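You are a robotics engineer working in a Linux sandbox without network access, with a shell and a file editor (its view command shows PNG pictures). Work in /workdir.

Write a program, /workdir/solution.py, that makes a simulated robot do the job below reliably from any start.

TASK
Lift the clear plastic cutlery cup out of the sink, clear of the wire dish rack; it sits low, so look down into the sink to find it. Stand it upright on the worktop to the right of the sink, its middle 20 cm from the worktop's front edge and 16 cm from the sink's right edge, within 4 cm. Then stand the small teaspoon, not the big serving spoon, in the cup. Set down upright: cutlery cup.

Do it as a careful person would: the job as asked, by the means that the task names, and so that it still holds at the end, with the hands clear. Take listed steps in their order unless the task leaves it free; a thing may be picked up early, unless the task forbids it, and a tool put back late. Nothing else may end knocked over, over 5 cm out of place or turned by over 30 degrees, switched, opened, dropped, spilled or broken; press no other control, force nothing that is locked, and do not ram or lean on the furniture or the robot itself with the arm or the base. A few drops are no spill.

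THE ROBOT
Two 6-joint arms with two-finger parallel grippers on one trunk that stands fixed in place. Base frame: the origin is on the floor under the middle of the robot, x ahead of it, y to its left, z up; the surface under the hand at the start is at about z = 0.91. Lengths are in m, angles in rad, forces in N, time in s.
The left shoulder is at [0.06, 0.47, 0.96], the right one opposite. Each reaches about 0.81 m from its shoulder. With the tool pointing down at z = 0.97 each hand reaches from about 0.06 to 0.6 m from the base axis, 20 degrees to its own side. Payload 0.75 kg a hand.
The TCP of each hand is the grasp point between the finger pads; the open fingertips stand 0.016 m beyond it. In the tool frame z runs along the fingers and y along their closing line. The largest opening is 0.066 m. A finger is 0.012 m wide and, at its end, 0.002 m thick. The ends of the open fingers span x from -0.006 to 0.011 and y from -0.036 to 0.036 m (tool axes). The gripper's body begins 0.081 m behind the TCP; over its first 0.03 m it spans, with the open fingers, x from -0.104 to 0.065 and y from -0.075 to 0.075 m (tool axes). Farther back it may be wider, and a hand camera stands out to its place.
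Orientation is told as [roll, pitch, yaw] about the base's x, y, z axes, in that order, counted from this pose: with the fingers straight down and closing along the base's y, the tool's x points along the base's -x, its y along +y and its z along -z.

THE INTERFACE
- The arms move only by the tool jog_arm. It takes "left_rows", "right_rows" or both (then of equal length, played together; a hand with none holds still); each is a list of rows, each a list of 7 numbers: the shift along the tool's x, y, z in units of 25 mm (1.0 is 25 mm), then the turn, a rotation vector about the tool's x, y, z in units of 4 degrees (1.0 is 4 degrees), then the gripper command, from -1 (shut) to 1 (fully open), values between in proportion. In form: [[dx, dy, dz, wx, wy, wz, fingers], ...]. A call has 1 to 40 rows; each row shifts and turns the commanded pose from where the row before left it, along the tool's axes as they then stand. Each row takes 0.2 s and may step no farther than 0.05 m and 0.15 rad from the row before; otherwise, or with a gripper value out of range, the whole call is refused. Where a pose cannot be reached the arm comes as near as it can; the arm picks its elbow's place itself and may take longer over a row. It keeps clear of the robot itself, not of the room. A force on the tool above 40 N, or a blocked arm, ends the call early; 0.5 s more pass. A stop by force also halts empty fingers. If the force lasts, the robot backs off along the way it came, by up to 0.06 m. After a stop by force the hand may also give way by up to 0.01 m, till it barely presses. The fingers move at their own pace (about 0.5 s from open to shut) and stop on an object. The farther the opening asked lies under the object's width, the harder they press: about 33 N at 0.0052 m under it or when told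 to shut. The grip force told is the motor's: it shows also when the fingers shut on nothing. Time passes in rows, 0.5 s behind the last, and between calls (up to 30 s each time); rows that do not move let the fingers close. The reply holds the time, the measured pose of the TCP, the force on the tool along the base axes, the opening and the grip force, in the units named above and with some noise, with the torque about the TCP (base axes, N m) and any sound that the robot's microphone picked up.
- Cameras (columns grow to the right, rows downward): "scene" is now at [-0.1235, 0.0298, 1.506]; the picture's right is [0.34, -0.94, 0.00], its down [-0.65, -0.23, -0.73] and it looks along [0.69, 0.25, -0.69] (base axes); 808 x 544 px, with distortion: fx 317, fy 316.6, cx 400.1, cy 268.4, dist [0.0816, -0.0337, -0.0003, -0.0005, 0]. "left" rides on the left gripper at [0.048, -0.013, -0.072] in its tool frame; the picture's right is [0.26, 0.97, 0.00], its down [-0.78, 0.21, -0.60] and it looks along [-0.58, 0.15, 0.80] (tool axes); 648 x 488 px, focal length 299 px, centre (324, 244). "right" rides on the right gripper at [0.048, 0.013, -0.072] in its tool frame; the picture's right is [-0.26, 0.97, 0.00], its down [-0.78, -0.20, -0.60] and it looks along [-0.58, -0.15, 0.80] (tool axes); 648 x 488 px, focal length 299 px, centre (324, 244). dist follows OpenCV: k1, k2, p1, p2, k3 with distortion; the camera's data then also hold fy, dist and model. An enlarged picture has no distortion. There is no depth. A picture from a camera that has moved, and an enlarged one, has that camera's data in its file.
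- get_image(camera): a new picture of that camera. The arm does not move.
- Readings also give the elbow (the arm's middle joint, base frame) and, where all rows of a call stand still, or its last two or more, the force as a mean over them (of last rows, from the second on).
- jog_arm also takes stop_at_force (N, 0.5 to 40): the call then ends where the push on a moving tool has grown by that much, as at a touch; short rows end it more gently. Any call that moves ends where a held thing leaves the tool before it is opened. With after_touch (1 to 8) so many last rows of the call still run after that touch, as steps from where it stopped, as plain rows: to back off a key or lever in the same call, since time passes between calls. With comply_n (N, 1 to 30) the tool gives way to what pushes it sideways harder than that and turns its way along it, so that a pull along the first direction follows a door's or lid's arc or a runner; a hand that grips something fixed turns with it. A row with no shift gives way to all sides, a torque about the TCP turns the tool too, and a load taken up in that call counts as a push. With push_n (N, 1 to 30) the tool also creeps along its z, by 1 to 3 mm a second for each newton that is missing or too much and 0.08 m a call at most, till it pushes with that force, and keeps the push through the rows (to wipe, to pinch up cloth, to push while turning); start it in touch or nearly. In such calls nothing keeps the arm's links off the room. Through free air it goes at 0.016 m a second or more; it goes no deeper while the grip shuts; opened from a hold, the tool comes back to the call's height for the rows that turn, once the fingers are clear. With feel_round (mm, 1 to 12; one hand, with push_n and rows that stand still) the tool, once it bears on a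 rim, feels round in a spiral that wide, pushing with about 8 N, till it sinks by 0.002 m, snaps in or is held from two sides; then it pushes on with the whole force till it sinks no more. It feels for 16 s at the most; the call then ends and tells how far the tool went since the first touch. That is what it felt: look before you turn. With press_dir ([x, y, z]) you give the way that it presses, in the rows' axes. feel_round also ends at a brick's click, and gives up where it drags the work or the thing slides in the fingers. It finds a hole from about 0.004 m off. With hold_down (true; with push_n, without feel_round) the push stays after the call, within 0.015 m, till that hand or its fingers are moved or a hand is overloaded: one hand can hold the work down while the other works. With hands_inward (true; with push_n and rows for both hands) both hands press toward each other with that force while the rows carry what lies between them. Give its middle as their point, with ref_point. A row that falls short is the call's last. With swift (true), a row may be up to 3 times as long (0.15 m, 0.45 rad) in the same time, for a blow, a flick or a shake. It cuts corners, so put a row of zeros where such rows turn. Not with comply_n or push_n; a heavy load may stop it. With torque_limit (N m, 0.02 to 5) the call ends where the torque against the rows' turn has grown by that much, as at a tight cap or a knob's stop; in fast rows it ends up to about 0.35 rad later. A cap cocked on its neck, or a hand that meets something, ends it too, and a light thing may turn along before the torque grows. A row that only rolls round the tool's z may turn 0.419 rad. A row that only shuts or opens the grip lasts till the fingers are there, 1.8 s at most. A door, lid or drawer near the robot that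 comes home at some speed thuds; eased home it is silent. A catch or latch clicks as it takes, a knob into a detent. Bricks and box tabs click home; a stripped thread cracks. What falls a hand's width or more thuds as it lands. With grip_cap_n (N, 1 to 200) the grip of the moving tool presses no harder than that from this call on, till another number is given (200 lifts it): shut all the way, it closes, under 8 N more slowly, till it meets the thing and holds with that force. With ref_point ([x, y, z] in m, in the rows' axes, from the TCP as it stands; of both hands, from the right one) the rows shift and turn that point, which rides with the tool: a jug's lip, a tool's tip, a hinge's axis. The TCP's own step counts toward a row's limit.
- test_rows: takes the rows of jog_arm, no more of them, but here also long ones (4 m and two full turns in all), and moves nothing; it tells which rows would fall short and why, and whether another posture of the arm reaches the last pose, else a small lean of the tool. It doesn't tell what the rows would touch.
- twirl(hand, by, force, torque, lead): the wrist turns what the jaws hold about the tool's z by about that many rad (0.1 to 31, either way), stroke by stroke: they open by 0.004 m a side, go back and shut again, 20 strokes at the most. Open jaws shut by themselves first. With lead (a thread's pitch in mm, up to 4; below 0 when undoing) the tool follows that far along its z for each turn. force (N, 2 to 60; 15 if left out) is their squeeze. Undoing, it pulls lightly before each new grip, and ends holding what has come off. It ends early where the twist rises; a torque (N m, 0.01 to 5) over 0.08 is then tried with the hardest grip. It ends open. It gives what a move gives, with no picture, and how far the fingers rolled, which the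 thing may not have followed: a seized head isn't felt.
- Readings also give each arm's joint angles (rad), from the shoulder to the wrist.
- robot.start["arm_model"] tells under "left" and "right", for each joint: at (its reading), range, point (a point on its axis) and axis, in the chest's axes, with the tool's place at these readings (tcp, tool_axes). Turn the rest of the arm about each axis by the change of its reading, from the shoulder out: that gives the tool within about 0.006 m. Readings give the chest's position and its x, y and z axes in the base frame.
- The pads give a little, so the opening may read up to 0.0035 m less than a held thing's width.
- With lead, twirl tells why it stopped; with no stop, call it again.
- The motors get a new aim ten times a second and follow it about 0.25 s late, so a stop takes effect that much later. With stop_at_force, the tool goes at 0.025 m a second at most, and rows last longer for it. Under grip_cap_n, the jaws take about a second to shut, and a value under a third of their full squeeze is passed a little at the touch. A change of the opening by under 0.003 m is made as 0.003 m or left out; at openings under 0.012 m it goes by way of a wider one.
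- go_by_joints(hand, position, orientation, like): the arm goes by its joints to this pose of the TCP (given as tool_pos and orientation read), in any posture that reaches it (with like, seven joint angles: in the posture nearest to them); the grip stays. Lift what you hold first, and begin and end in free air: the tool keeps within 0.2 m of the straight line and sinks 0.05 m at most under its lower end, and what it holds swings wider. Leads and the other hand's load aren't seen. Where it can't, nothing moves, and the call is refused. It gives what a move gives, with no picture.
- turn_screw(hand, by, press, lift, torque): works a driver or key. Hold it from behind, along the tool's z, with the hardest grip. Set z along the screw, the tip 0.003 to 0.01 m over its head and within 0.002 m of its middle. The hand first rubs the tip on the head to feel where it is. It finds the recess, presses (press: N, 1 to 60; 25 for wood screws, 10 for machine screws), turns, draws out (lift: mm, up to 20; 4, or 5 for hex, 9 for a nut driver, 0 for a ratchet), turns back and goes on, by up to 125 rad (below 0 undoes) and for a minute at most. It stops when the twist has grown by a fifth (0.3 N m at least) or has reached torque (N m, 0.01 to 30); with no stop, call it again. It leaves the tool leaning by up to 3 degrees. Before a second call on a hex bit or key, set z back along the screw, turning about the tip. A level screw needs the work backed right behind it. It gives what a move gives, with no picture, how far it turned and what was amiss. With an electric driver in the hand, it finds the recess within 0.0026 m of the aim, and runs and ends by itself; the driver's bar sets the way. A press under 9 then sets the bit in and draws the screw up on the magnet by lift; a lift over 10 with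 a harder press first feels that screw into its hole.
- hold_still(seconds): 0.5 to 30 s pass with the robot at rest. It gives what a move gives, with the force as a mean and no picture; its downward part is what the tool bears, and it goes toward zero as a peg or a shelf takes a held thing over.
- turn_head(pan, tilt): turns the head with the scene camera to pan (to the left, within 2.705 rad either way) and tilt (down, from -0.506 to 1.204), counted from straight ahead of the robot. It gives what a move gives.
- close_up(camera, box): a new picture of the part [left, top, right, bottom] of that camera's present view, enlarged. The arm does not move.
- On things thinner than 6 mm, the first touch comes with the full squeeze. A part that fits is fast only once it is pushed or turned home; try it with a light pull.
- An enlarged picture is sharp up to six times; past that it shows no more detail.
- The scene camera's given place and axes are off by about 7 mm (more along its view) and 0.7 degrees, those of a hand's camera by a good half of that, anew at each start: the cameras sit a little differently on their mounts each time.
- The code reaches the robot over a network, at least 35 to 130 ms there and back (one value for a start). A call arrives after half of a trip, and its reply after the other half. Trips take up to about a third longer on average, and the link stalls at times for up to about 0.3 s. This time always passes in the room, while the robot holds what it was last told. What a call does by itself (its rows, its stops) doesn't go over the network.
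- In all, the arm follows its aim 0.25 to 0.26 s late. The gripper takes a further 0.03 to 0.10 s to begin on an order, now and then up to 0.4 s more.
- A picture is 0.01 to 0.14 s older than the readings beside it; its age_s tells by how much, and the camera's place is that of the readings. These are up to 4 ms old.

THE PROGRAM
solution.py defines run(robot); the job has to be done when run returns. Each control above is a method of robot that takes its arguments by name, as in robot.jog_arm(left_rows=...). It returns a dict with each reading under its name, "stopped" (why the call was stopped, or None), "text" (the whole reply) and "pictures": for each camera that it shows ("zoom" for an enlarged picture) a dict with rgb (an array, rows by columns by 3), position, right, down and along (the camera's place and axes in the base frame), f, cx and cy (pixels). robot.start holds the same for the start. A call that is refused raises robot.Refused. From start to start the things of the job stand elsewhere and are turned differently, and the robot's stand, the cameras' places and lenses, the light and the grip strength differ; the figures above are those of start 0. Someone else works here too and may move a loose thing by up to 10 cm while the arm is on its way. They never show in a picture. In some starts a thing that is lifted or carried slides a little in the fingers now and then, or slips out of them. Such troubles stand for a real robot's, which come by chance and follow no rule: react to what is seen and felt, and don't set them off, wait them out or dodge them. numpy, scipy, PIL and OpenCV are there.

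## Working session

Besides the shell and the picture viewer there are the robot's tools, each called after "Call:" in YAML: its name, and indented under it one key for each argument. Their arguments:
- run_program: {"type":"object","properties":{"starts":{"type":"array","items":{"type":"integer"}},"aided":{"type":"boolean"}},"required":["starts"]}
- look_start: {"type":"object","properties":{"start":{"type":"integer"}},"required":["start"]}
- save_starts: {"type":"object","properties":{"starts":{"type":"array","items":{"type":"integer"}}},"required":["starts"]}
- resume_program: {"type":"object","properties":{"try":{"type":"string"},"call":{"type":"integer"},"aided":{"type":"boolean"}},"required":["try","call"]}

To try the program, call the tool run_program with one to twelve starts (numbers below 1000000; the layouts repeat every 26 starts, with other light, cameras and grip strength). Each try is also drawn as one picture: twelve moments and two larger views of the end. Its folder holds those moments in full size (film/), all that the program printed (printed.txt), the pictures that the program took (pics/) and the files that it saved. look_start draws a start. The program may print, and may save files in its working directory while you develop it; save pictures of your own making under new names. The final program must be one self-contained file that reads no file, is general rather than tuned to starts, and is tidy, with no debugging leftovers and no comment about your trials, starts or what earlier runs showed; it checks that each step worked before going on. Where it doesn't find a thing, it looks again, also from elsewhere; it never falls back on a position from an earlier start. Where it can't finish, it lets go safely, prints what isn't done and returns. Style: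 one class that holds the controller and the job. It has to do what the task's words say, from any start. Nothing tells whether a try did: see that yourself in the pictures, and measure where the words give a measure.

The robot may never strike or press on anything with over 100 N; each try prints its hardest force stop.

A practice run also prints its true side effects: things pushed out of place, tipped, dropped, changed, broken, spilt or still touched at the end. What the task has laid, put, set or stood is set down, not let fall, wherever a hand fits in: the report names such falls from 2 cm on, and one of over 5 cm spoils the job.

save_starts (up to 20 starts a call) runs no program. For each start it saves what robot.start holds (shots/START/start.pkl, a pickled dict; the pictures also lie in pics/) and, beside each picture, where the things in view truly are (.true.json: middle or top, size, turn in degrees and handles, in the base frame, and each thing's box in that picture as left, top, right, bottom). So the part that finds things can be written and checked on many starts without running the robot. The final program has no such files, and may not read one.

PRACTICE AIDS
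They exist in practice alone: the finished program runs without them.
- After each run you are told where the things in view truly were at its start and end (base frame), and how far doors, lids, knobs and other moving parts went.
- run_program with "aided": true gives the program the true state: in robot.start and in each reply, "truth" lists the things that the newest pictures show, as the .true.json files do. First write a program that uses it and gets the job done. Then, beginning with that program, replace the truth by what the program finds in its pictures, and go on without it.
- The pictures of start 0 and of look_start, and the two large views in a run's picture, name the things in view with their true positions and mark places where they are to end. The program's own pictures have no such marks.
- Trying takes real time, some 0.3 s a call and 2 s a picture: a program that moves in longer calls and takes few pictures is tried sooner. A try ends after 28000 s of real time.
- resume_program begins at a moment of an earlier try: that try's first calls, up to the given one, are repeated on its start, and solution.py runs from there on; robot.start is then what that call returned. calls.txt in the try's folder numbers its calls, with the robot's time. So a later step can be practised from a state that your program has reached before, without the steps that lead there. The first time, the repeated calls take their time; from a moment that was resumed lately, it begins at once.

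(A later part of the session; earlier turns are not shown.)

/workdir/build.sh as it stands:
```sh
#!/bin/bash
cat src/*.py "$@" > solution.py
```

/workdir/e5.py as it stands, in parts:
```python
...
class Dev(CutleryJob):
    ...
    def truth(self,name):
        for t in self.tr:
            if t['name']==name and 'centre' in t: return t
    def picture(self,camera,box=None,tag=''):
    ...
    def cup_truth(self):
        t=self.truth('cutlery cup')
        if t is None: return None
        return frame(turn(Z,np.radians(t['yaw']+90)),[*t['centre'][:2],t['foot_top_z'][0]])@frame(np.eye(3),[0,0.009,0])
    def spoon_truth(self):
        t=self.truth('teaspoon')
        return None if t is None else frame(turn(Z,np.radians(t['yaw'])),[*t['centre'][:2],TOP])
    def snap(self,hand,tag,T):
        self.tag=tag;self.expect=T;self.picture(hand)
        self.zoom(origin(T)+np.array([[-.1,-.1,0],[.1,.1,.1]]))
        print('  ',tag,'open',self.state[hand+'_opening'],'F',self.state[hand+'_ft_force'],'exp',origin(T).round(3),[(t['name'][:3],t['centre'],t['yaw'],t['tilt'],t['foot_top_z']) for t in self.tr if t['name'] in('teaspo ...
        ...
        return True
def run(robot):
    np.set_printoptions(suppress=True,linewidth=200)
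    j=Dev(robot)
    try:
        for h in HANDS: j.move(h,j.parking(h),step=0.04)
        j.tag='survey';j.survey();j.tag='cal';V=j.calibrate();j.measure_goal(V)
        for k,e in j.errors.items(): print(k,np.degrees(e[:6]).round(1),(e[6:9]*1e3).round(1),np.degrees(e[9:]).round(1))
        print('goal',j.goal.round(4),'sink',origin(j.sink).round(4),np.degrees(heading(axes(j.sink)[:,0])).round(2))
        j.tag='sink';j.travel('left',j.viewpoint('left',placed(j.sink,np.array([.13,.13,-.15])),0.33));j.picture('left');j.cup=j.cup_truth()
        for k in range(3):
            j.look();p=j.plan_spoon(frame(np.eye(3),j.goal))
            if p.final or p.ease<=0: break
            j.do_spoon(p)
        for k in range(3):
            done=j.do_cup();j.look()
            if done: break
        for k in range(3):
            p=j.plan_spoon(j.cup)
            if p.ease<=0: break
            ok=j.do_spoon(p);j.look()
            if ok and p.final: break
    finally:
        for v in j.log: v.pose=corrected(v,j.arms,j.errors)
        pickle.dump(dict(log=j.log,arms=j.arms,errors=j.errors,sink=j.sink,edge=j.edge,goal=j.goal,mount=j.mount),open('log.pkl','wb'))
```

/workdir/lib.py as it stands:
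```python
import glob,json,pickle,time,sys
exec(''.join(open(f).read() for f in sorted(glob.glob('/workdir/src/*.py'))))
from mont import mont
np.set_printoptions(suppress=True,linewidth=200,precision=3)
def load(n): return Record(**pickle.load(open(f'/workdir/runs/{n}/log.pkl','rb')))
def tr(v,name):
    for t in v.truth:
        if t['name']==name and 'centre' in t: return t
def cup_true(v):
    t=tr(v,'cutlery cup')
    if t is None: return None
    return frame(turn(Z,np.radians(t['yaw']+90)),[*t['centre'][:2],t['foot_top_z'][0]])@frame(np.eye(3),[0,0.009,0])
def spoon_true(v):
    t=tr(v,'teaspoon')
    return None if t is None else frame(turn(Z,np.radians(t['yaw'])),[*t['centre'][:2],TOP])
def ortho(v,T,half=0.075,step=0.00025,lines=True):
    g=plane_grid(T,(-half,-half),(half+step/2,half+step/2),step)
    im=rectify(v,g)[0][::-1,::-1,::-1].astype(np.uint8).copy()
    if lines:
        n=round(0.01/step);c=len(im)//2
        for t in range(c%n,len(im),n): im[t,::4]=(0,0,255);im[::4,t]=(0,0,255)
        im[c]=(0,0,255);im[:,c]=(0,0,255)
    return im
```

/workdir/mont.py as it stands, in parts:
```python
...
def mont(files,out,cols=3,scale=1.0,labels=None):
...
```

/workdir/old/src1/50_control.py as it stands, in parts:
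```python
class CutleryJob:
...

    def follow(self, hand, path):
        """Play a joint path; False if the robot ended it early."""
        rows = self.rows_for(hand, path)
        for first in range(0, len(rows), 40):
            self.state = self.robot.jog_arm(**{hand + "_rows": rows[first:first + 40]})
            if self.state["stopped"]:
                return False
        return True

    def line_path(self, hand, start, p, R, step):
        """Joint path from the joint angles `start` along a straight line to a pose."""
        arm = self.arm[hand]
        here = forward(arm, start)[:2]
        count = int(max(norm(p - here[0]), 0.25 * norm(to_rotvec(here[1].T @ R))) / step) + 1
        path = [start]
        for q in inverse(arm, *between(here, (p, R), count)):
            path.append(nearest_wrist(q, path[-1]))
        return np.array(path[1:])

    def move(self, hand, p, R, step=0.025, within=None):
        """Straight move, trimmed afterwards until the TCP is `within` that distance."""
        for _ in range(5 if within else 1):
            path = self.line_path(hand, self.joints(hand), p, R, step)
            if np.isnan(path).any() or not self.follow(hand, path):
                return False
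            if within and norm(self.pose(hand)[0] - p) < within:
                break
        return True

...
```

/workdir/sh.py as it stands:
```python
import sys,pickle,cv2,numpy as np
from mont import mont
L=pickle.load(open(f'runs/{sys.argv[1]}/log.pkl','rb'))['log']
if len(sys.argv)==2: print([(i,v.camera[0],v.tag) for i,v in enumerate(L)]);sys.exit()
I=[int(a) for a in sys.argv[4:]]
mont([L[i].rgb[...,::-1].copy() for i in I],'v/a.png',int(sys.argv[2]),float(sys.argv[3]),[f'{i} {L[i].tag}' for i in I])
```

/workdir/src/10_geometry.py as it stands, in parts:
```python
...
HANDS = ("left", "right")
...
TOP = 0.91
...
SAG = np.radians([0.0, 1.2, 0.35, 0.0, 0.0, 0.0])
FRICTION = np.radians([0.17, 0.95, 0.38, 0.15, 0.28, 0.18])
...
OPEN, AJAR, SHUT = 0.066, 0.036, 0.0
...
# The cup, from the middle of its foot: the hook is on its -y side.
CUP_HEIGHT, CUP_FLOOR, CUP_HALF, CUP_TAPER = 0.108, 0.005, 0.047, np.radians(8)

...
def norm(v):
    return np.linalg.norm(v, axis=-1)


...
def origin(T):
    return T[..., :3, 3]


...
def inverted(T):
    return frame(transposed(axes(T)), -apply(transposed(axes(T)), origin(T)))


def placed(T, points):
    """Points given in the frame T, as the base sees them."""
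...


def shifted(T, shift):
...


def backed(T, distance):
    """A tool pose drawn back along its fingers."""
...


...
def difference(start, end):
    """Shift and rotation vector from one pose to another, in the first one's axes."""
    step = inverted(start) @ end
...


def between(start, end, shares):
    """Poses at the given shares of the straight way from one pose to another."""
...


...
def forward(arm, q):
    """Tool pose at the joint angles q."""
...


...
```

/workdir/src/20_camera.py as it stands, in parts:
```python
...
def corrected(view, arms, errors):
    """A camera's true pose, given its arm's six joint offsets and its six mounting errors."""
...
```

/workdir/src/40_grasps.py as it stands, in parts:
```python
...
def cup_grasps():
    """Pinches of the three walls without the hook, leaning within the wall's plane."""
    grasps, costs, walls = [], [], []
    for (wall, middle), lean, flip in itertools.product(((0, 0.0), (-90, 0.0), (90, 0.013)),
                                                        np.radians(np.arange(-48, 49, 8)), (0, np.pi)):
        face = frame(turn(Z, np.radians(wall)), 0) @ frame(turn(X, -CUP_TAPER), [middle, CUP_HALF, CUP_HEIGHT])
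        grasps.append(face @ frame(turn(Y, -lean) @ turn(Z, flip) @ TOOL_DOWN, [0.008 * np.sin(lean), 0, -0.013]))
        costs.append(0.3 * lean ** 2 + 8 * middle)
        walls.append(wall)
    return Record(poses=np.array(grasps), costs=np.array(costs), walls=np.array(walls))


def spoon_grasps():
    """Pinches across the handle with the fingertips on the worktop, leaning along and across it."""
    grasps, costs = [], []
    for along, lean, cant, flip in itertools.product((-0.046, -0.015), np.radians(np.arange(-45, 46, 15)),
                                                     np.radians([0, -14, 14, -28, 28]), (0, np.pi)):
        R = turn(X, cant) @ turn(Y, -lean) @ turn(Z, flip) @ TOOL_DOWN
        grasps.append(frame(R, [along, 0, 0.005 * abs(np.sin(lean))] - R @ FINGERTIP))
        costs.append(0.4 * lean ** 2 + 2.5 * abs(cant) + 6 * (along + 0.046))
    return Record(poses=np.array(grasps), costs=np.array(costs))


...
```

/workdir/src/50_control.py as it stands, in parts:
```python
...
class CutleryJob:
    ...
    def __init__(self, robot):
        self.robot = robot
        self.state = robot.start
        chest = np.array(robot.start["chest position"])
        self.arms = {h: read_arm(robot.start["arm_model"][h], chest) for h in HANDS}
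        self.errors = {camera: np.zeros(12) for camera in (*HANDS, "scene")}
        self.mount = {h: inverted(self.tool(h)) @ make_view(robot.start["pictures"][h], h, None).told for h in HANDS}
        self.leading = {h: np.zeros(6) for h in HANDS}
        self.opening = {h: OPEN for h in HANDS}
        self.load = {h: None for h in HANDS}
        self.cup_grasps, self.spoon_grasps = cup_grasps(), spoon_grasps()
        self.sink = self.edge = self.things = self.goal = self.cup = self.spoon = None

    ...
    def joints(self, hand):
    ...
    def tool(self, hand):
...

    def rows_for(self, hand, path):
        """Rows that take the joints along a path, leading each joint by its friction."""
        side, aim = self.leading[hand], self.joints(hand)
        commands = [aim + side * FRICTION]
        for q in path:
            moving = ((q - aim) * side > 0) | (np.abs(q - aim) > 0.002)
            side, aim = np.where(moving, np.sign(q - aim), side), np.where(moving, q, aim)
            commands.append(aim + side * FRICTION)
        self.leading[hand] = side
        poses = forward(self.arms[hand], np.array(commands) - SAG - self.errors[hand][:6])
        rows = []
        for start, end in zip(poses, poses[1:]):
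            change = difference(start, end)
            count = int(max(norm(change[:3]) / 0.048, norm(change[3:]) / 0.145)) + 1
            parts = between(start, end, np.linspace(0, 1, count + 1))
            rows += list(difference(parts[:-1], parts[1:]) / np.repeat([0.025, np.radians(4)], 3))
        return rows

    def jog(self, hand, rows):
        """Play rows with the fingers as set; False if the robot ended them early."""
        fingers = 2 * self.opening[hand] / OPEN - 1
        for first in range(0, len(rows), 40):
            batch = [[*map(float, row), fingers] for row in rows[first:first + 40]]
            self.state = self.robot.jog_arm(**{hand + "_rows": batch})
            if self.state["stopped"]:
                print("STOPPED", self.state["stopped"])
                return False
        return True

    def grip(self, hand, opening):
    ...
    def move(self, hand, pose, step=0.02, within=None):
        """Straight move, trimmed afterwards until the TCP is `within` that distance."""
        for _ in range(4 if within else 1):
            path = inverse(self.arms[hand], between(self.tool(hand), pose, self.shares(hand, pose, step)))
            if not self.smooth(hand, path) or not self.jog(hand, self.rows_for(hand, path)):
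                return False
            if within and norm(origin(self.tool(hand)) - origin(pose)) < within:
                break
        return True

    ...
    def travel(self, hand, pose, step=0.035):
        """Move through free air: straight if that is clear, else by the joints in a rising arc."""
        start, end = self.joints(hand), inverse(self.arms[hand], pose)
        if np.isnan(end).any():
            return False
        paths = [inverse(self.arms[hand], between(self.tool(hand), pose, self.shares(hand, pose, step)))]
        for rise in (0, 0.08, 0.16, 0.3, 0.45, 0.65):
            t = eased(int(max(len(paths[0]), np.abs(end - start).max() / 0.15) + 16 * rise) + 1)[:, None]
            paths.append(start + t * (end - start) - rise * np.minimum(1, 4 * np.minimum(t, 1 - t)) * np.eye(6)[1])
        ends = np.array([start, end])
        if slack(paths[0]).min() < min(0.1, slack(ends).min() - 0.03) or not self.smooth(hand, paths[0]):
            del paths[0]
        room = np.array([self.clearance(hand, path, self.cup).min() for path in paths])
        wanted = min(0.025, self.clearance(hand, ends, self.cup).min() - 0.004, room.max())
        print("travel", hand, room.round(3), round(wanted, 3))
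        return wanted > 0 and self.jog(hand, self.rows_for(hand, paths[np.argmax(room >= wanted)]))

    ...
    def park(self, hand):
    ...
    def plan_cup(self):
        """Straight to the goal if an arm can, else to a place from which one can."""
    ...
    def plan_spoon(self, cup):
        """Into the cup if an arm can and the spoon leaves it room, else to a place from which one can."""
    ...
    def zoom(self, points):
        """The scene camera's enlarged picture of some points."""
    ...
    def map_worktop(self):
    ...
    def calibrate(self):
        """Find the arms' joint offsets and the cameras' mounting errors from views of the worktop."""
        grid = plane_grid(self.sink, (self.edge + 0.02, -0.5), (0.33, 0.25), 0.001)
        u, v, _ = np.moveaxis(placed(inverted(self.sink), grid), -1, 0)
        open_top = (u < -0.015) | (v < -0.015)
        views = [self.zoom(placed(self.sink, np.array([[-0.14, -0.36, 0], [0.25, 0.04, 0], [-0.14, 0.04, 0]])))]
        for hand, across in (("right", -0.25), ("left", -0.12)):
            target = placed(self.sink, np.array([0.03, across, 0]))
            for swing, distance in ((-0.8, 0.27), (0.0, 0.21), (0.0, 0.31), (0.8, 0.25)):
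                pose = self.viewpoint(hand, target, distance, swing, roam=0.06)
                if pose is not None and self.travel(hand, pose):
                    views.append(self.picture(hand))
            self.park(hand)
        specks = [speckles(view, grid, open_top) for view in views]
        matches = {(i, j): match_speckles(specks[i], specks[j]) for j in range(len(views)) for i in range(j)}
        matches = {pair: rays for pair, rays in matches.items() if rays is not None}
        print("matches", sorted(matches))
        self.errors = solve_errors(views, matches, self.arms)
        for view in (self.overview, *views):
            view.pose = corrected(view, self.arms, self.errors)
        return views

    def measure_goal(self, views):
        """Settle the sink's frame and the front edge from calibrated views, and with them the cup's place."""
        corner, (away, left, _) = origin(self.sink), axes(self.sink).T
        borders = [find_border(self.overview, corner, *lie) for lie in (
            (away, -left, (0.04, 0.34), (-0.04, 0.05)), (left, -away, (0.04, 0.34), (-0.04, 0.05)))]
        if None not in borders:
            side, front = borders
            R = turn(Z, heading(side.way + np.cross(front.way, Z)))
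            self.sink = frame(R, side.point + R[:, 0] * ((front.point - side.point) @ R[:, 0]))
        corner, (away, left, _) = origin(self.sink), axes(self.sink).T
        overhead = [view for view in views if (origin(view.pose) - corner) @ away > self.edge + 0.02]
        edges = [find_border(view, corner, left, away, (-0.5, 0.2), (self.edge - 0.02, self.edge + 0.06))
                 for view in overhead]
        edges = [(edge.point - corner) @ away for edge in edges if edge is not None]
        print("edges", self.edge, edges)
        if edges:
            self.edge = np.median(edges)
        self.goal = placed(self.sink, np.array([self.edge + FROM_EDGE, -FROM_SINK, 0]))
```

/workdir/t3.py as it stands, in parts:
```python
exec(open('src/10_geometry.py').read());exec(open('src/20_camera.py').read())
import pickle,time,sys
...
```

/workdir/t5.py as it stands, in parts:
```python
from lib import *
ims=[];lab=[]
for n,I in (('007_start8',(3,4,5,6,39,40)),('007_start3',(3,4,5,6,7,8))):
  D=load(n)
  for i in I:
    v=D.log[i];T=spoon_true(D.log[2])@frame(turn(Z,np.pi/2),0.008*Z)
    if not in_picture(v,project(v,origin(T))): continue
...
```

View /workdir/v/a.png

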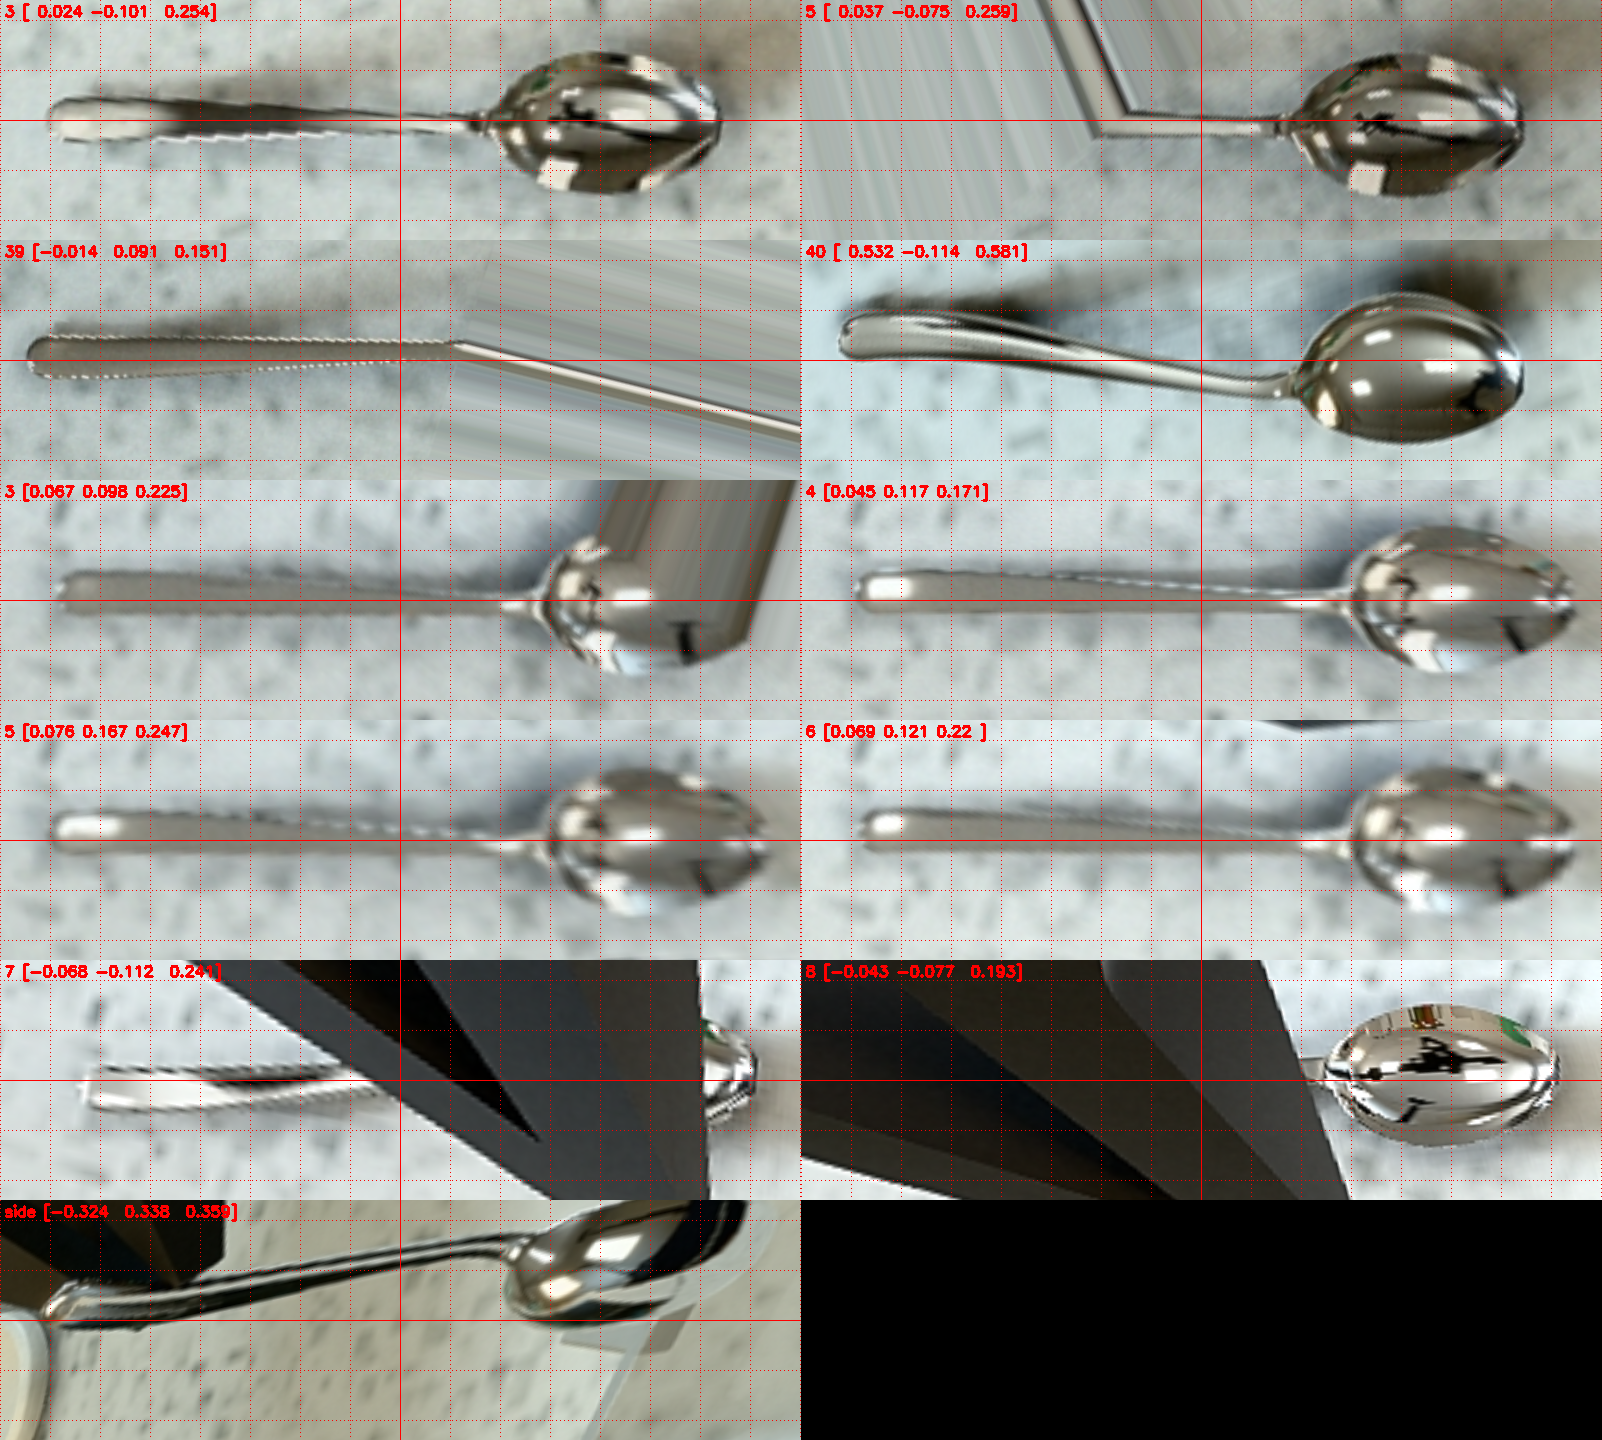

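```bash
cd /workdir
python3 - <<'EOF'
s=open('src/50_control.py').read()
s=s.replace('''        self.leading = {h: np.zeros(6) for h in HANDS}
''','''        self.leading = {h: np.zeros(6) for h in HANDS}
        self.lead = {h: np.zeros(6) for h in HANDS}
        self.aim = {h: self.joints(h) for h in HANDS}
''')
a=s.index('    def rows_for');b=s.index('    def jog(')
s=s[:a]+'''    def follow(self, hand, path):
        """Take the joints along a path, leading each by its sag and friction."""
        side, aim, commands = self.leading[hand], self.joints(hand), []
        for q in path:
            moving = ((q - aim) * side > 0) | (np.abs(q - aim) > 0.002)
            side, aim = np.where(moving, np.sign(q - aim), side), np.where(moving, q, aim)
            commands.append(aim + side * FRICTION - SAG)
        rows = self.rows_for(hand, [self.joints(hand) + self.lead[hand], *commands])
        self.leading[hand], self.lead[hand], self.aim[hand] = side, side * FRICTION - SAG, aim
        return self.jog(hand, rows)

    def relax(self, hand):
        """Stop pressing on what the last move ran into."""
        rows = self.rows_for(hand, [self.aim[hand] + self.lead[hand], self.joints(hand) - SAG])
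        self.leading[hand], self.lead[hand], self.aim[hand] = np.zeros(6), -SAG, self.joints(hand)
        return self.jog(hand, rows)

    def rows_for(self, hand, commands):
        poses, rows = forward(self.arms[hand], np.array(commands) - self.errors[hand][:6]), []
        for start, end in zip(poses, poses[1:]):
            change = difference(start, end)
            count = int(max(norm(change[:3]) / 0.048, norm(change[3:]) / 0.145)) + 1
            parts = between(start, end, np.linspace(0, 1, count + 1))
            rows += list(difference(parts[:-1], parts[1:]) / np.repeat([0.025, np.radians(4)], 3))
        return rows

'''+s[b:]
s=s.replace('''                print("STOPPED", self.state["stopped"])
''','''                log("STOPPED", self.state["stopped"])
                self.aim[hand] = self.joints(hand)
                if "now the measured" in self.state["stopped"]:
                    self.lead[hand] = np.zeros(6)
''')
s=s.replace('self.jog(hand, self.rows_for(hand, path))','self.follow(hand, path)').replace('self.jog(hand, self.rows_for(hand, paths[np.argmax(room >= wanted)]))','self.follow(hand, paths[np.argmax(room >= wanted)])')
s=s.replace('''        print("travel", hand, room.round(3), round(wanted, 3))
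''','''        if wanted < 0.015: log("travel", hand, room.round(3), round(wanted, 3))
''').replace('print("matches", sorted(matches))','log("matches", len(matches), "of", len(views))').replace('print("edges", self.edge, edges)','log("edges", round(self.edge, 3), np.round(edges, 3))')
open('src/50_control.py','w').write(s)
s=open('src/40_grasps.py').read()
s=s.replace('[0.008 * np.sin(lean), 0, -0.013]','[0.012 * np.sin(lean), 0, -0.02 * np.cos(lean)]')
s=s.replace('((0, 0.0), (-90, 0.0), (90, 0.013))','((0, -0.003, 0.0465), (-90, 0.0, 0.045), (90, 0.014, 0.0525))').replace('for (wall, middle), lean','for (wall, middle, out), lean').replace('[middle, CUP_HALF, CUP_HEIGHT]','[middle, out, CUP_HEIGHT]').replace('8 * middle','8 * abs(middle)')
s=s.replace('(-0.046, -0.015)','(-0.04, -0.015)').replace('along + 0.046','along + 0.04')
open('src/40_grasps.py','w').write(s)
s=open('src/10_geometry.py').read()
s=s.replace('CUP_HEIGHT, CUP_FLOOR, CUP_HALF, CUP_TAPER = 0.108, 0.005, 0.047, np.radians(8)','CUP_HEIGHT, CUP_FLOOR, CUP_TAPER = 0.108, 0.006, np.radians(8)')
s+='''

def log(*words):
    print(*words, file=open("log.txt", "a"))
'''
open('src/10_geometry.py','w').write(s)

s=open('e5.py').read()
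a=s.index('    def snap(');b=s.index('def run(')
s=s[:a]+'''    def snap(self,hand,tag,T,name,zoom=True):
        self.tag=tag;self.expect=T;self.picture(hand);t=self.truth(name)
        if zoom: self.zoom(placed(T,np.array([0,0,.054 if name[0]=='c' else 0]))+np.array([[-.1,-.1,-.06],[.1,.1,.06]]));t=self.truth(name) or t
        c=placed(T,np.array([-.003,-.009,.054]) if name[0]=='c' else np.array([0,0,.007]))
        d=None if t is None else np.array(t['centre'])-c
        log('  %-12s t%.0f open %.4f'%(tag,self.state['time_s'],self.state[hand+'_opening']),None if t is None else ((d*1e3).round(),t['yaw'],'tilt',t['tilt'],round(np.degrees(np.arccos(min(T[2,2],1)))),t['foot_top_z']))
        return d
    def mv(self,h,T,**k):
        ok=self.move(h,T,**k);e=origin(self.tool(h))-origin(T)
        if not ok or norm(e)>.004 or k.get('step',1)<.005: log('   mv',ok,(e*1e3).round(1),self.state[h+'_ft_force'])
        return ok
    def look(self):
        for h in HANDS: self.park(h)
        self.tag='map';self.map_worktop()
        s=self.spoon_truth();self.spoon=s if s is not None else self.spoon
        c=self.cup_truth();self.cup=c if c is not None else self.cup
    def drop(self,h):
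        log('LOST');self.grip(h,OPEN);self.load[h]=None;self.tag='lost';self.picture(h);log([t for t in self.tr if t['name'] in('teaspoon','cutlery cup')]);self.cup=self.cup_truth() if self.cup is None else self.cup
        if self.tool(h)[2,3]<0.96: T=self.tool(h);self.mv(h,shifted(T,(0.97-T[2,3])*Z))
        return False
    def do_cup(self):
        N='cutlery cup';p=self.plan_cup();h=p.hand;G=self.cup_grasps.poses[p.grasp];log('CUP',h,round(p.ease,2),self.cup_grasps.walls[p.grasp],G[:3,2].round(2),origin(p.target).round(3))
        rise=max(TOP-origin(self.cup)[2],0)+0.03;T=self.cup@G
        self.opening[h]=OPEN
        if not self.travel(h,shifted(backed(T,0.08),(rise-0.1 if rise>.1 else 0)*Z)): return False
        self.mv(h,backed(T,0.08),within=0.003);d=self.snap(h,'cup hover',self.cup,N)
        if d is None or norm(d)>.008: log('MOVED');return self.drop(h)
        self.grip(h,AJAR);self.mv(h,T,step=0.012,within=0.002);self.grip(h,SHUT);self.snap(h,'cup shut',self.cup,N,False)
        ih=inverted(self.tool(h))@self.cup;self.cup=None
        if not self.mv(h,shifted(T,0.03*Z),step=0.008): return self.drop(h)
        if rise>.05 and not self.mv(h,shifted(T,rise*Z),step=0.02): return self.drop(h)
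        d=self.snap(h,'cup up',self.tool(h)@ih,N,False)
        if d is not None: ih=inverted(self.tool(h))@shifted(self.tool(h)@ih,d[2]*Z)
        self.load[h]=placed(ih,np.array([[x,y,0] for x in(-.035,.035) for y in(-.035,.035)]))
        if not self.travel(h,shifted(p.target@inverted(ih),0.03*Z),step=0.025): return self.drop(h)
        d=self.snap(h,'cup over',self.tool(h)@ih,N)
        if d is not None: ih=inverted(self.tool(h))@shifted(self.tool(h)@ih,d[2]*Z)
        P=p.target@inverted(ih)
        self.mv(h,shifted(P,0.01*Z),step=0.008);self.mv(h,shifted(P,-0.001*Z),step=0.003);self.relax(h);self.snap(h,'cup down',self.tool(h)@ih,N,False)
        self.grip(h,AJAR);self.load[h]=None;self.cup=p.target
        self.mv(h,backed(P,0.08),step=0.015);self.grip(h,OPEN);self.snap(h,'cup left',self.cup,N)
        return norm(origin(p.target)-self.goal)<1e-3
    def do_spoon(self,p):
        N='teaspoon';h=p.hand;G=self.spoon_grasps.poses[p.grasp];log('SPOON',h,round(p.ease,2),p.final,G[:3,2].round(2),G[:3,3].round(3),origin(p.target).round(3))
        T=self.spoon@G;self.opening[h]=OPEN
        if not self.travel(h,backed(T,0.07)): return False
        d=self.snap(h,'spoon hover',self.spoon,N)
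        if d is None or norm(d)>0.004: log('MOVED');return False
        self.grip(h,0.026);self.mv(h,shifted(T,0.012*Z),within=0.002);self.mv(h,shifted(T,-0.003*Z),step=0.003);self.relax(h);self.grip(h,SHUT);self.snap(h,'spoon shut',self.spoon,N,False)
        ih=inverted(self.tool(h))@self.spoon
        if not self.mv(h,shifted(T,0.035*Z),step=0.012): return self.drop(h)
        self.snap(h,'spoon up',self.tool(h)@ih,N)
        if self.state[h+'_opening']<0.001: return self.drop(h)
        self.load[h]=placed(ih,np.array([[x,0,0] for x in(-.07,0,.04,.07)]))
        P=p.target@inverted(ih)
        if not self.travel(h,shifted(P,(CUP_HEIGHT+.025 if p.final else .035)*Z),step=0.025): return self.drop(h)
        d=self.snap(h,'spoon over',self.tool(h)@ih,N)
        if d is not None: P=shifted(P,-d)
        self.mv(h,shifted(P,0.01*Z),step=0.012);self.mv(h,P,step=0.003);self.relax(h);self.snap(h,'spoon down',self.tool(h)@ih,N)
        self.grip(h,0.024);self.load[h]=None;self.mv(h,backed(P,0.07),step=0.015);self.grip(h,OPEN);self.snap(h,'spoon left',p.target,N)
        return True
'''+s[b:]
s=s.replace("print(k,np.deg","log(k,np.deg").replace("print('goal'","log('goal'")
s=s.replace("for v in j.log: v.pose=corrected(v,j.arms,j.errors)","for v in j.log: v.pose=corrected(v,j.arms,j.errors);v.rgb=None")
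s=s.replace("""        for k in range(3):
            done=j.do_cup()""","""        for k in range(5):
            done=j.do_cup()""").replace("""        for k in range(3):
            p=j.plan_spoon(j.cup)""","""        for k in range(5):
            p=j.plan_spoon(j.cup)""")
open('e5.py','w').write(s)
s=open('lib.py').read()
s=s.replace("def load(n): return Record(**pickle.load(open(f'/workdir/runs/{n}/log.pkl','rb')))",'''def load(n):
    D=Record(**pickle.load(open(f'/workdir/runs/{n}/log.pkl','rb')));D.name=n
    F=[f for f in sorted(glob.glob(f'/workdir/runs/{n}/pics/*.png'),key=lambda f:int(f.split('/')[-1].split('_')[0])) if '/000_' not in f]
    assert len(F)==len(D.log),(len(F),len(D.log))
    for v,f in zip(D.log,F):
        if v.rgb is None: v.rgb=cv2.imread(f)[...,::-1].copy()
    return D''')
open('lib.py','w').write(s)
open('sh.py','w').write('''from lib import *
L=load(sys.argv[1]).log
if len(sys.argv)==2: print(' '.join(f'{i}{v.camera[0]}:{v.tag}' for i,v in enumerate(L)));sys.exit()
I=[int(a) for a in sys.argv[4:]]
mont([L[i].rgb[...,::-1].copy() for i in I],'v/a.png',int(sys.argv[2]),float(sys.argv[3]),[f'{i} {L[i].tag}' for i in I])
''')
EOF
./build.sh e5.py; python3 p1.py | cut -c1-250 | sed -n '1,4p;24p'
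```

```text
0 [0. 0.] 2.6s SP r e0.60 lean  0 -0.04 -> [ 0.34 -0.24] yaw   0 | C l e0.95 lean -8 0 -> [0.34 0.  ] yaw  90 | C r e0.95 lean 16 0 -> [ 0.45 -0.09] yaw  50 | IN r e0.60 lean 45 -0.05 -> [ 0.45 -0.09] yaw  75True
1 [0. 0.] 2.6s SP r e0.44 lean-15 -0.04 -> [ 0.46 -0.27] yaw  90 | C l e0.95 lean -8 0 -> [0.34 0.  ] yaw  90 | C r e0.95 lean 16 0 -> [ 0.45 -0.09] yaw  50 | IN r e0.60 lean 45 -0.05 -> [ 0.45 -0.09] yaw  30True
2 [ 0.05 -0.05] 2.5s SP r e0.60 lean 30 -0.05 -> [ 0.46 -0.27] yaw  60 | C l e0.34 lean  8 0 -> [0.31 0.06] yaw -30 | C r e0.95 lean 24 -90 -> [ 0.45 -0.09] yaw-140 | IN r e0.60 lean 45 -0.05 -> [ 0.45 -0.09] yaw  15True
3 [0.  0.2] 0.2s C l e0.98 lean  0 0 -> [ 0.45 -0.09] yaw  10 | IN r e0.41 lean 30 -0.05 -> [ 0.45 -0.09] yaw  75True
23 [0.1 0.1] 1.7s SP r e0.42 lean-45 -0.03 -> [ 0.34 -0.24] yaw 120 | C l e0.34 lean  8 0 -> [ 0.34 -0.03] yaw   0 | C l e0.83 lean-48 -90 -> [ 0.45 -0.09] yaw  60 | IN r e0.42 lean 30 -0.05 -> [ 0.45 -0.09] yaw  30True
```

Call:
run_program:
  starts: [1,2,5,6,9,10,18,23]
  aided: true

```text
start 1: the program ran to its end; ended at 223 s after 169 calls; force stops 0; side effects: none; picture: runs/008_start1/film.png
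truly, at the start (base frame, m): cutlery cup middle [0.468, 0.162, 0.709], turned -95.0 degrees; right worktop top [0.58, -0.63, 0.91], turned -90.0 degrees; teaspoon middle [0.547, -0.088, 0.917], turned 108.0 degrees; dishwasher power button middle [0.292, -0.205, 0.771], slid to -0.0 (shut 0.0, open 0.002); dishwasher program dial middle [0.283, -0.265, 0.777], turned to 0.0 degrees (shut 0.0, open 240.0); green mug middle [0.601, -0.246, 0.955], turned -120.0 degrees
truly, at the end (base frame, m): cutlery cup middle [0.457, -0.098, 0.964], turned -60.0 degrees; right worktop top [0.58, -0.63, 0.91], turned -90.0 degrees; teaspoon middle [0.557, -0.083, 0.917], turned 114.0 degrees; cutlery cup top [0.455, -0.091, 0.914], turned -55.0 degrees; dishwasher start button middle [0.292, -0.545, 0.771], slid to -0.0 (shut 0.0, open 0.002); side plate middle [0.65, -0.65, 0.92], turned -90.0 degrees; cream bowl middle [0.64, -0.41, 0.932], turned -90.0 degrees
truly, parts that move: dishwasher power button slides from 0 (shut) to 2 (open) mm: -0 at the start, -0 to -0 on the way, -0 at the end; dishwasher program dial turns from 0 (shut) to 240 (open) degrees: 0 at the start, 0 to 0 on the way, 0 at the end; dishwasher start button slides from 0 (shut) to 2 (open) mm: -0 at the start, -0 to -0 on the way, -0 at the end; disposer button slides from 0 (shut) to 5 (open) mm: -0 at the start, -0 to -0 on the way, -0 at the end; tap lever turns from 0 (shut) to 30 (open) degrees: -0 at the start, -0 to -0 on the way, -0 at the end; temperature collar turns from 0 (shut) to 90 (open) degrees: -0 at the start, -0 to -0 on the way, -0 at the end; right sink cupboard door turns from 0 (shut) to 108 (open) degrees: 0 at the start, 0 to 0 on the way, 0 at the end

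start 2: the program ran to its end; ended at 252 s after 177 calls; force stops 0; side effects: none; picture: runs/008_start2/film.png
truly, at the start (base frame, m): cutlery cup middle [0.518, 0.112, 0.709], turned -95.0 degrees; right worktop top [0.63, -0.68, 0.91], turned -90.0 degrees; teaspoon middle [0.558, -0.156, 0.917], turned -29.0 degrees; dishwasher program dial middle [0.333, -0.315, 0.777], turned to 0.0 degrees (shut 0.0, open 240.0)
truly, at the end (base frame, m): cutlery cup middle [0.502, -0.124, 0.964], turned 131.0 degrees; right worktop top [0.63, -0.68, 0.91], turned -90.0 degrees; teaspoon middle [0.474, -0.132, 0.973], turned -3.0 degrees; cutlery cup top [0.506, -0.132, 0.914], turned 135.0 degrees; dishwasher start button middle [0.342, -0.595, 0.771], slid to -0.0 (shut 0.0, open 0.002)
truly, parts that move: dishwasher program dial turns from 0 (shut) to 240 (open) degrees: 0 at the start, 0 to 0 on the way, 0 at the end; dishwasher start button slides from 0 (shut) to 2 (open) mm: -0 at the start, -0 to -0 on the way, -0 at the end; dishwasher power button slides from 0 (shut) to 2 (open) mm: -0 at the start, -0 to -0 on the way, -0 at the end; disposer button slides from 0 (shut) to 5 (open) mm: -0 at the start, -0 to -0 on the way, -0 at the end; right sink cupboard door turns from 0 (shut) to 108 (open) degrees: 0 at the start, 0 to 0 on the way, 0 at the end; tap lever turns from 0 (shut) to 30 (open) degrees: -0 at the start, -0 to -0 on the way, -0 at the end

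start 5: the program ran to its end; ended at 157 s after 102 calls; force stops 0; side effects: none; picture: runs/008_start5/film.png
truly, at the start (base frame, m): cutlery cup middle [0.468, 0.262, 0.709], turned -95.0 degrees; right worktop top [0.58, -0.53, 0.91], turned -90.0 degrees; teaspoon middle [0.334, -0.06, 0.917], turned -38.0 degrees; dishwasher power button middle [0.292, -0.105, 0.771], slid to -0.0 (shut 0.0, open 0.002); dishwasher program dial middle [0.283, -0.165, 0.777], turned to 0.0 degrees (shut 0.0, open 240.0); green mug middle [0.601, -0.146, 0.955], turned -120.0 degrees
truly, at the end (base frame, m): cutlery cup middle [0.461, 0.013, 0.964], turned -10.0 degrees; right worktop top [0.58, -0.53, 0.91], turned -90.0 degrees; teaspoon middle [0.422, 0.022, 0.978], turned -16.0 degrees; cutlery cup top [0.454, 0.016, 0.914], turned -5.0 degrees; dishwasher start button middle [0.292, -0.445, 0.771], slid to -0.0 (shut 0.0, open 0.002); side plate middle [0.65, -0.55, 0.92], turned -90.0 degrees
truly, parts that move: dishwasher power button slides from 0 (shut) to 2 (open) mm: -0 at the start, -0 to -0 on the way, -0 at the end; dishwasher program dial turns from 0 (shut) to 240 (open) degrees: 0 at the start, 0 to 0 on the way, 0 at the end; dishwasher start button slides from 0 (shut) to 2 (open) mm: -0 at the start, -0 to -0 on the way, -0 at the end; disposer button slides from 0 (shut) to 5 (open) mm: -0 at the start, -0 to -0 on the way, -0 at the end; tap lever turns from 0 (shut) to 30 (open) degrees: -0 at the start, -0 to -0 on the way, -0 at the end; temperature collar turns from 0 (shut) to 90 (open) degrees: -0 at the start, -0 to -0 on the way, -0 at the end; right sink cupboard door turns from 0 (shut) to 108 (open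) degrees: 0 at the start, 0 to 0 on the way, 0 at the end

start 6: the program ran to its end; ended at 309 s after 222 calls; force stops 0; side effects: none; picture: runs/008_start6/film.png
truly, at the start (base frame, m): cutlery cup middle [0.468, 0.062, 0.709], turned -95.0 degrees; right worktop top [0.58, -0.73, 0.91], turned -90.0 degrees; teaspoon middle [0.447, -0.249, 0.917], turned 154.0 degrees; green mug middle [0.601, -0.346, 0.955], turned -120.0 degrees; dishwasher power button middle [0.292, -0.305, 0.771], slid to -0.0 (shut 0.0, open 0.002); dishwasher program dial middle [0.283, -0.365, 0.777], turned to 0.0 degrees (shut 0.0, open 240.0)
truly, at the end (base frame, m): cutlery cup middle [0.457, -0.176, 0.964], turned 91.0 degrees; right worktop top [0.58, -0.73, 0.91], turned -90.0 degrees; teaspoon middle [0.445, -0.169, 0.968], turned -33.0 degrees; cutlery cup top [0.455, -0.183, 0.914], turned 95.0 degrees; dishwasher start button middle [0.292, -0.645, 0.771], slid to -0.0 (shut 0.0, open 0.002); cream bowl middle [0.64, -0.51, 0.932], turned -90.0 degrees; dishwasher program dial middle [0.283, -0.365, 0.777], turned to 0.0 degrees (shut 0.0, open 240.0); green mug middle [0.601, -0.346, 0.955], turned -120.0 degrees
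truly, parts that move: dishwasher power button slides from 0 (shut) to 2 (open) mm: -0 at the start, -0 to -0 on the way, -0 at the end; dishwasher program dial turns from 0 (shut) to 240 (open) degrees: 0 at the start, 0 to 0 on the way, 0 at the end; dishwasher start button slides from 0 (shut) to 2 (open) mm: -0 at the start, -0 to -0 on the way, -0 at the end; disposer button slides from 0 (shut) to 5 (open) mm: -0 at the start, -0 to -0 on the way, -0 at the end; right sink cupboard door turns from 0 (shut) to 108 (open) degrees: 0 at the start, 0 to 0 on the way, 0 at the end; tap lever turns from 0 (shut) to 30 (open) degrees: -0 at the start, -0 to -0 on the way, -0 at the end

start 9: the program ran to its end; ended at 182 s after 136 calls; force stops 0; side effects: none; picture: runs/008_start9/film.png
truly, at the start (base frame, m): cutlery cup middle [0.518, 0.312, 0.709], turned -95.0 degrees; right worktop top [0.63, -0.48, 0.91], turned -90.0 degrees; teaspoon middle [0.468, -0.115, 0.917], turned -68.0 degrees; dishwasher power button middle [0.342, -0.055, 0.771], slid to -0.0 (shut 0.0, open 0.002); dishwasher program dial middle [0.333, -0.115, 0.777], turned to 0.0 degrees (shut 0.0, open 240.0); green mug middle [0.651, -0.096, 0.955], turned -120.0 degrees
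truly, at the end (base frame, m): cutlery cup middle [0.509, 0.055, 0.964], turned -1.0 degrees; right worktop top [0.63, -0.48, 0.91], turned -90.0 degrees; teaspoon middle [0.491, 0.086, 0.977], turned -72.0 degrees; serving spoon middle [0.42, -0.808, 0.916], turned -90.0 degrees; dishwasher start button middle [0.342, -0.395, 0.771], slid to -0.0 (shut 0.0, open 0.002)
truly, parts that move: dishwasher power button slides from 0 (shut) to 2 (open) mm: -0 at the start, -0 to -0 on the way, -0 at the end; dishwasher program dial turns from 0 (shut) to 240 (open) degrees: 0 at the start, 0 to 0 on the way, 0 at the end; dishwasher start button slides from 0 (shut) to 2 (open) mm: -0 at the start, -0 to -0 on the way, -0 at the end; disposer button slides from 0 (shut) to 5 (open) mm: -0 at the start, -0 to -0 on the way, -0 at the end; tap lever turns from 0 (shut) to 30 (open) degrees: -0 at the start, -0 to -0 on the way, -0 at the end; temperature collar turns from 0 (shut) to 90 (open) degrees: -0 at the start, -0 to -0 on the way, -0 at the end; right sink cupboard door turns from 0 (shut) to 108 (open) degrees: 0 at the start, 0 to 0 on the way, 0 at the end

start 10: the program ran to its end; ended at 334 s after 266 calls; force stops 0; side effects: none; picture: runs/008_start10/film.png
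truly, at the start (base frame, m): cutlery cup middle [0.568, 0.362, 0.709], turned -95.0 degrees; right worktop top [0.68, -0.43, 0.91], turned -90.0 degrees; teaspoon middle [0.512, -0.11, 0.917], turned 15.0 degrees; dishwasher program dial middle [0.383, -0.065, 0.777], turned to 0.0 degrees (shut 0.0, open 240.0); dishwasher power button middle [0.392, -0.005, 0.771], slid to -0.0 (shut 0.0, open 0.002); green mug middle [0.701, -0.046, 0.955], turned -120.0 degrees
truly, at the end (base frame, m): cutlery cup middle [0.56, 0.105, 0.964], turned -1.0 degrees; right worktop top [0.68, -0.43, 0.91], turned -90.0 degrees; teaspoon middle [0.44, -0.082, 0.917], turned -24.0 degrees; cutlery cup top [0.553, 0.107, 0.914], turned 4.0 degrees; serving spoon middle [0.47, -0.758, 0.916], turned -90.0 degrees
truly, parts that move: dishwasher program dial turns from 0 (shut) to 240 (open) degrees: 0 at the start, 0 to 0 on the way, 0 at the end; dishwasher power button slides from 0 (shut) to 2 (open) mm: -0 at the start, -0 to -0 on the way, -0 at the end; dishwasher start button slides from 0 (shut) to 2 (open) mm: -0 at the start, -0 to -0 on the way, -0 at the end; disposer button slides from 0 (shut) to 5 (open) mm: -0 at the start, -0 to -0 on the way, -0 at the end; right sink cupboard door turns from 0 (shut) to 108 (open) degrees: 0 at the start, 0 to 0 on the way, 0 at the end

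start 18: the program ran to its end; ended at 224 s after 169 calls; force stops 0; side effects: none; picture: runs/008_start18/film.png
truly, at the start (base frame, m): cutlery cup middle [0.568, 0.262, 0.709], turned -95.0 degrees; right worktop top [0.68, -0.53, 0.91], turned -90.0 degrees; teaspoon middle [0.55, -0.114, 0.917], turned -171.0 degrees; dishwasher power button middle [0.392, -0.105, 0.771], slid to -0.0 (shut 0.0, open 0.002); dishwasher program dial middle [0.383, -0.165, 0.777], turned to 0.0 degrees (shut 0.0, open 240.0)
truly, at the end (base frame, m): cutlery cup middle [0.56, 0.007, 0.964], turned -30.0 degrees; right worktop top [0.68, -0.53, 0.91], turned -90.0 degrees; teaspoon middle [0.543, 0.011, 0.96], turned 18.0 degrees; dishwasher start button middle [0.392, -0.445, 0.771], slid to -0.0 (shut 0.0, open 0.002); serving spoon middle [0.47, -0.858, 0.916], turned -90.0 degrees
truly, parts that move: dishwasher power button slides from 0 (shut) to 2 (open) mm: -0 at the start, -0 to -0 on the way, -0 at the end; dishwasher program dial turns from 0 (shut) to 240 (open) degrees: 0 at the start, 0 to 0 on the way, 0 at the end; dishwasher start button slides from 0 (shut) to 2 (open) mm: -0 at the start, -0 to -0 on the way, -0 at the end; disposer button slides from 0 (shut) to 5 (open) mm: -0 at the start, -0 to -0 on the way, -0 at the end; right sink cupboard door turns from 0 (shut) to 108 (open) degrees: 0 at the start, 0 to 0 on the way, 0 at the end; tap lever turns from 0 (shut) to 30 (open) degrees: -0 at the start, -0 to -0 on the way, -0 at the end

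start 23: the program ran to its end; ended at 262 s after 193 calls; force stops 0; side effects: none; picture: runs/008_start23/film.png
truly, at the start (base frame, m): cutlery cup middle [0.568, 0.262, 0.709], turned -95.0 degrees; teaspoon middle [0.521, -0.019, 0.917], turned -151.0 degrees; dishwasher power button middle [0.392, -0.105, 0.771], slid to -0.0 (shut 0.0, open 0.002); dishwasher program dial middle [0.383, -0.165, 0.777], turned to 0.0 degrees (shut 0.0, open 240.0); green mug middle [0.701, -0.146, 0.955], turned -120.0 degrees
truly, at the end (base frame, m): cutlery cup middle [0.559, 0.002, 0.964], turned -40.0 degrees; right worktop top [0.68, -0.53, 0.91], turned -90.0 degrees; teaspoon middle [0.566, -0.016, 0.977], turned 138.0 degrees; cutlery cup top [0.555, 0.008, 0.914], turned -36.0 degrees; dishwasher start button middle [0.392, -0.445, 0.771], slid to -0.0 (shut 0.0, open 0.002); serving spoon middle [0.47, -0.858, 0.916], turned -90.0 degrees
truly, parts that move: dishwasher power button slides from 0 (shut) to 2 (open) mm: -0 at the start, -0 to -0 on the way, -0 at the end; dishwasher program dial turns from 0 (shut) to 240 (open) degrees: 0 at the start, 0 to 0 on the way, 0 at the end; dishwasher start button slides from 0 (shut) to 2 (open) mm: -0 at the start, -0 to -0 on the way, -0 at the end; disposer button slides from 0 (shut) to 5 (open) mm: -0 at the start, -0 to -0 on the way, -0 at the end; right sink cupboard door turns from 0 (shut) to 108 (open) degrees: 0 at the start, 0 to 0 on the way, 0 at the end
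```

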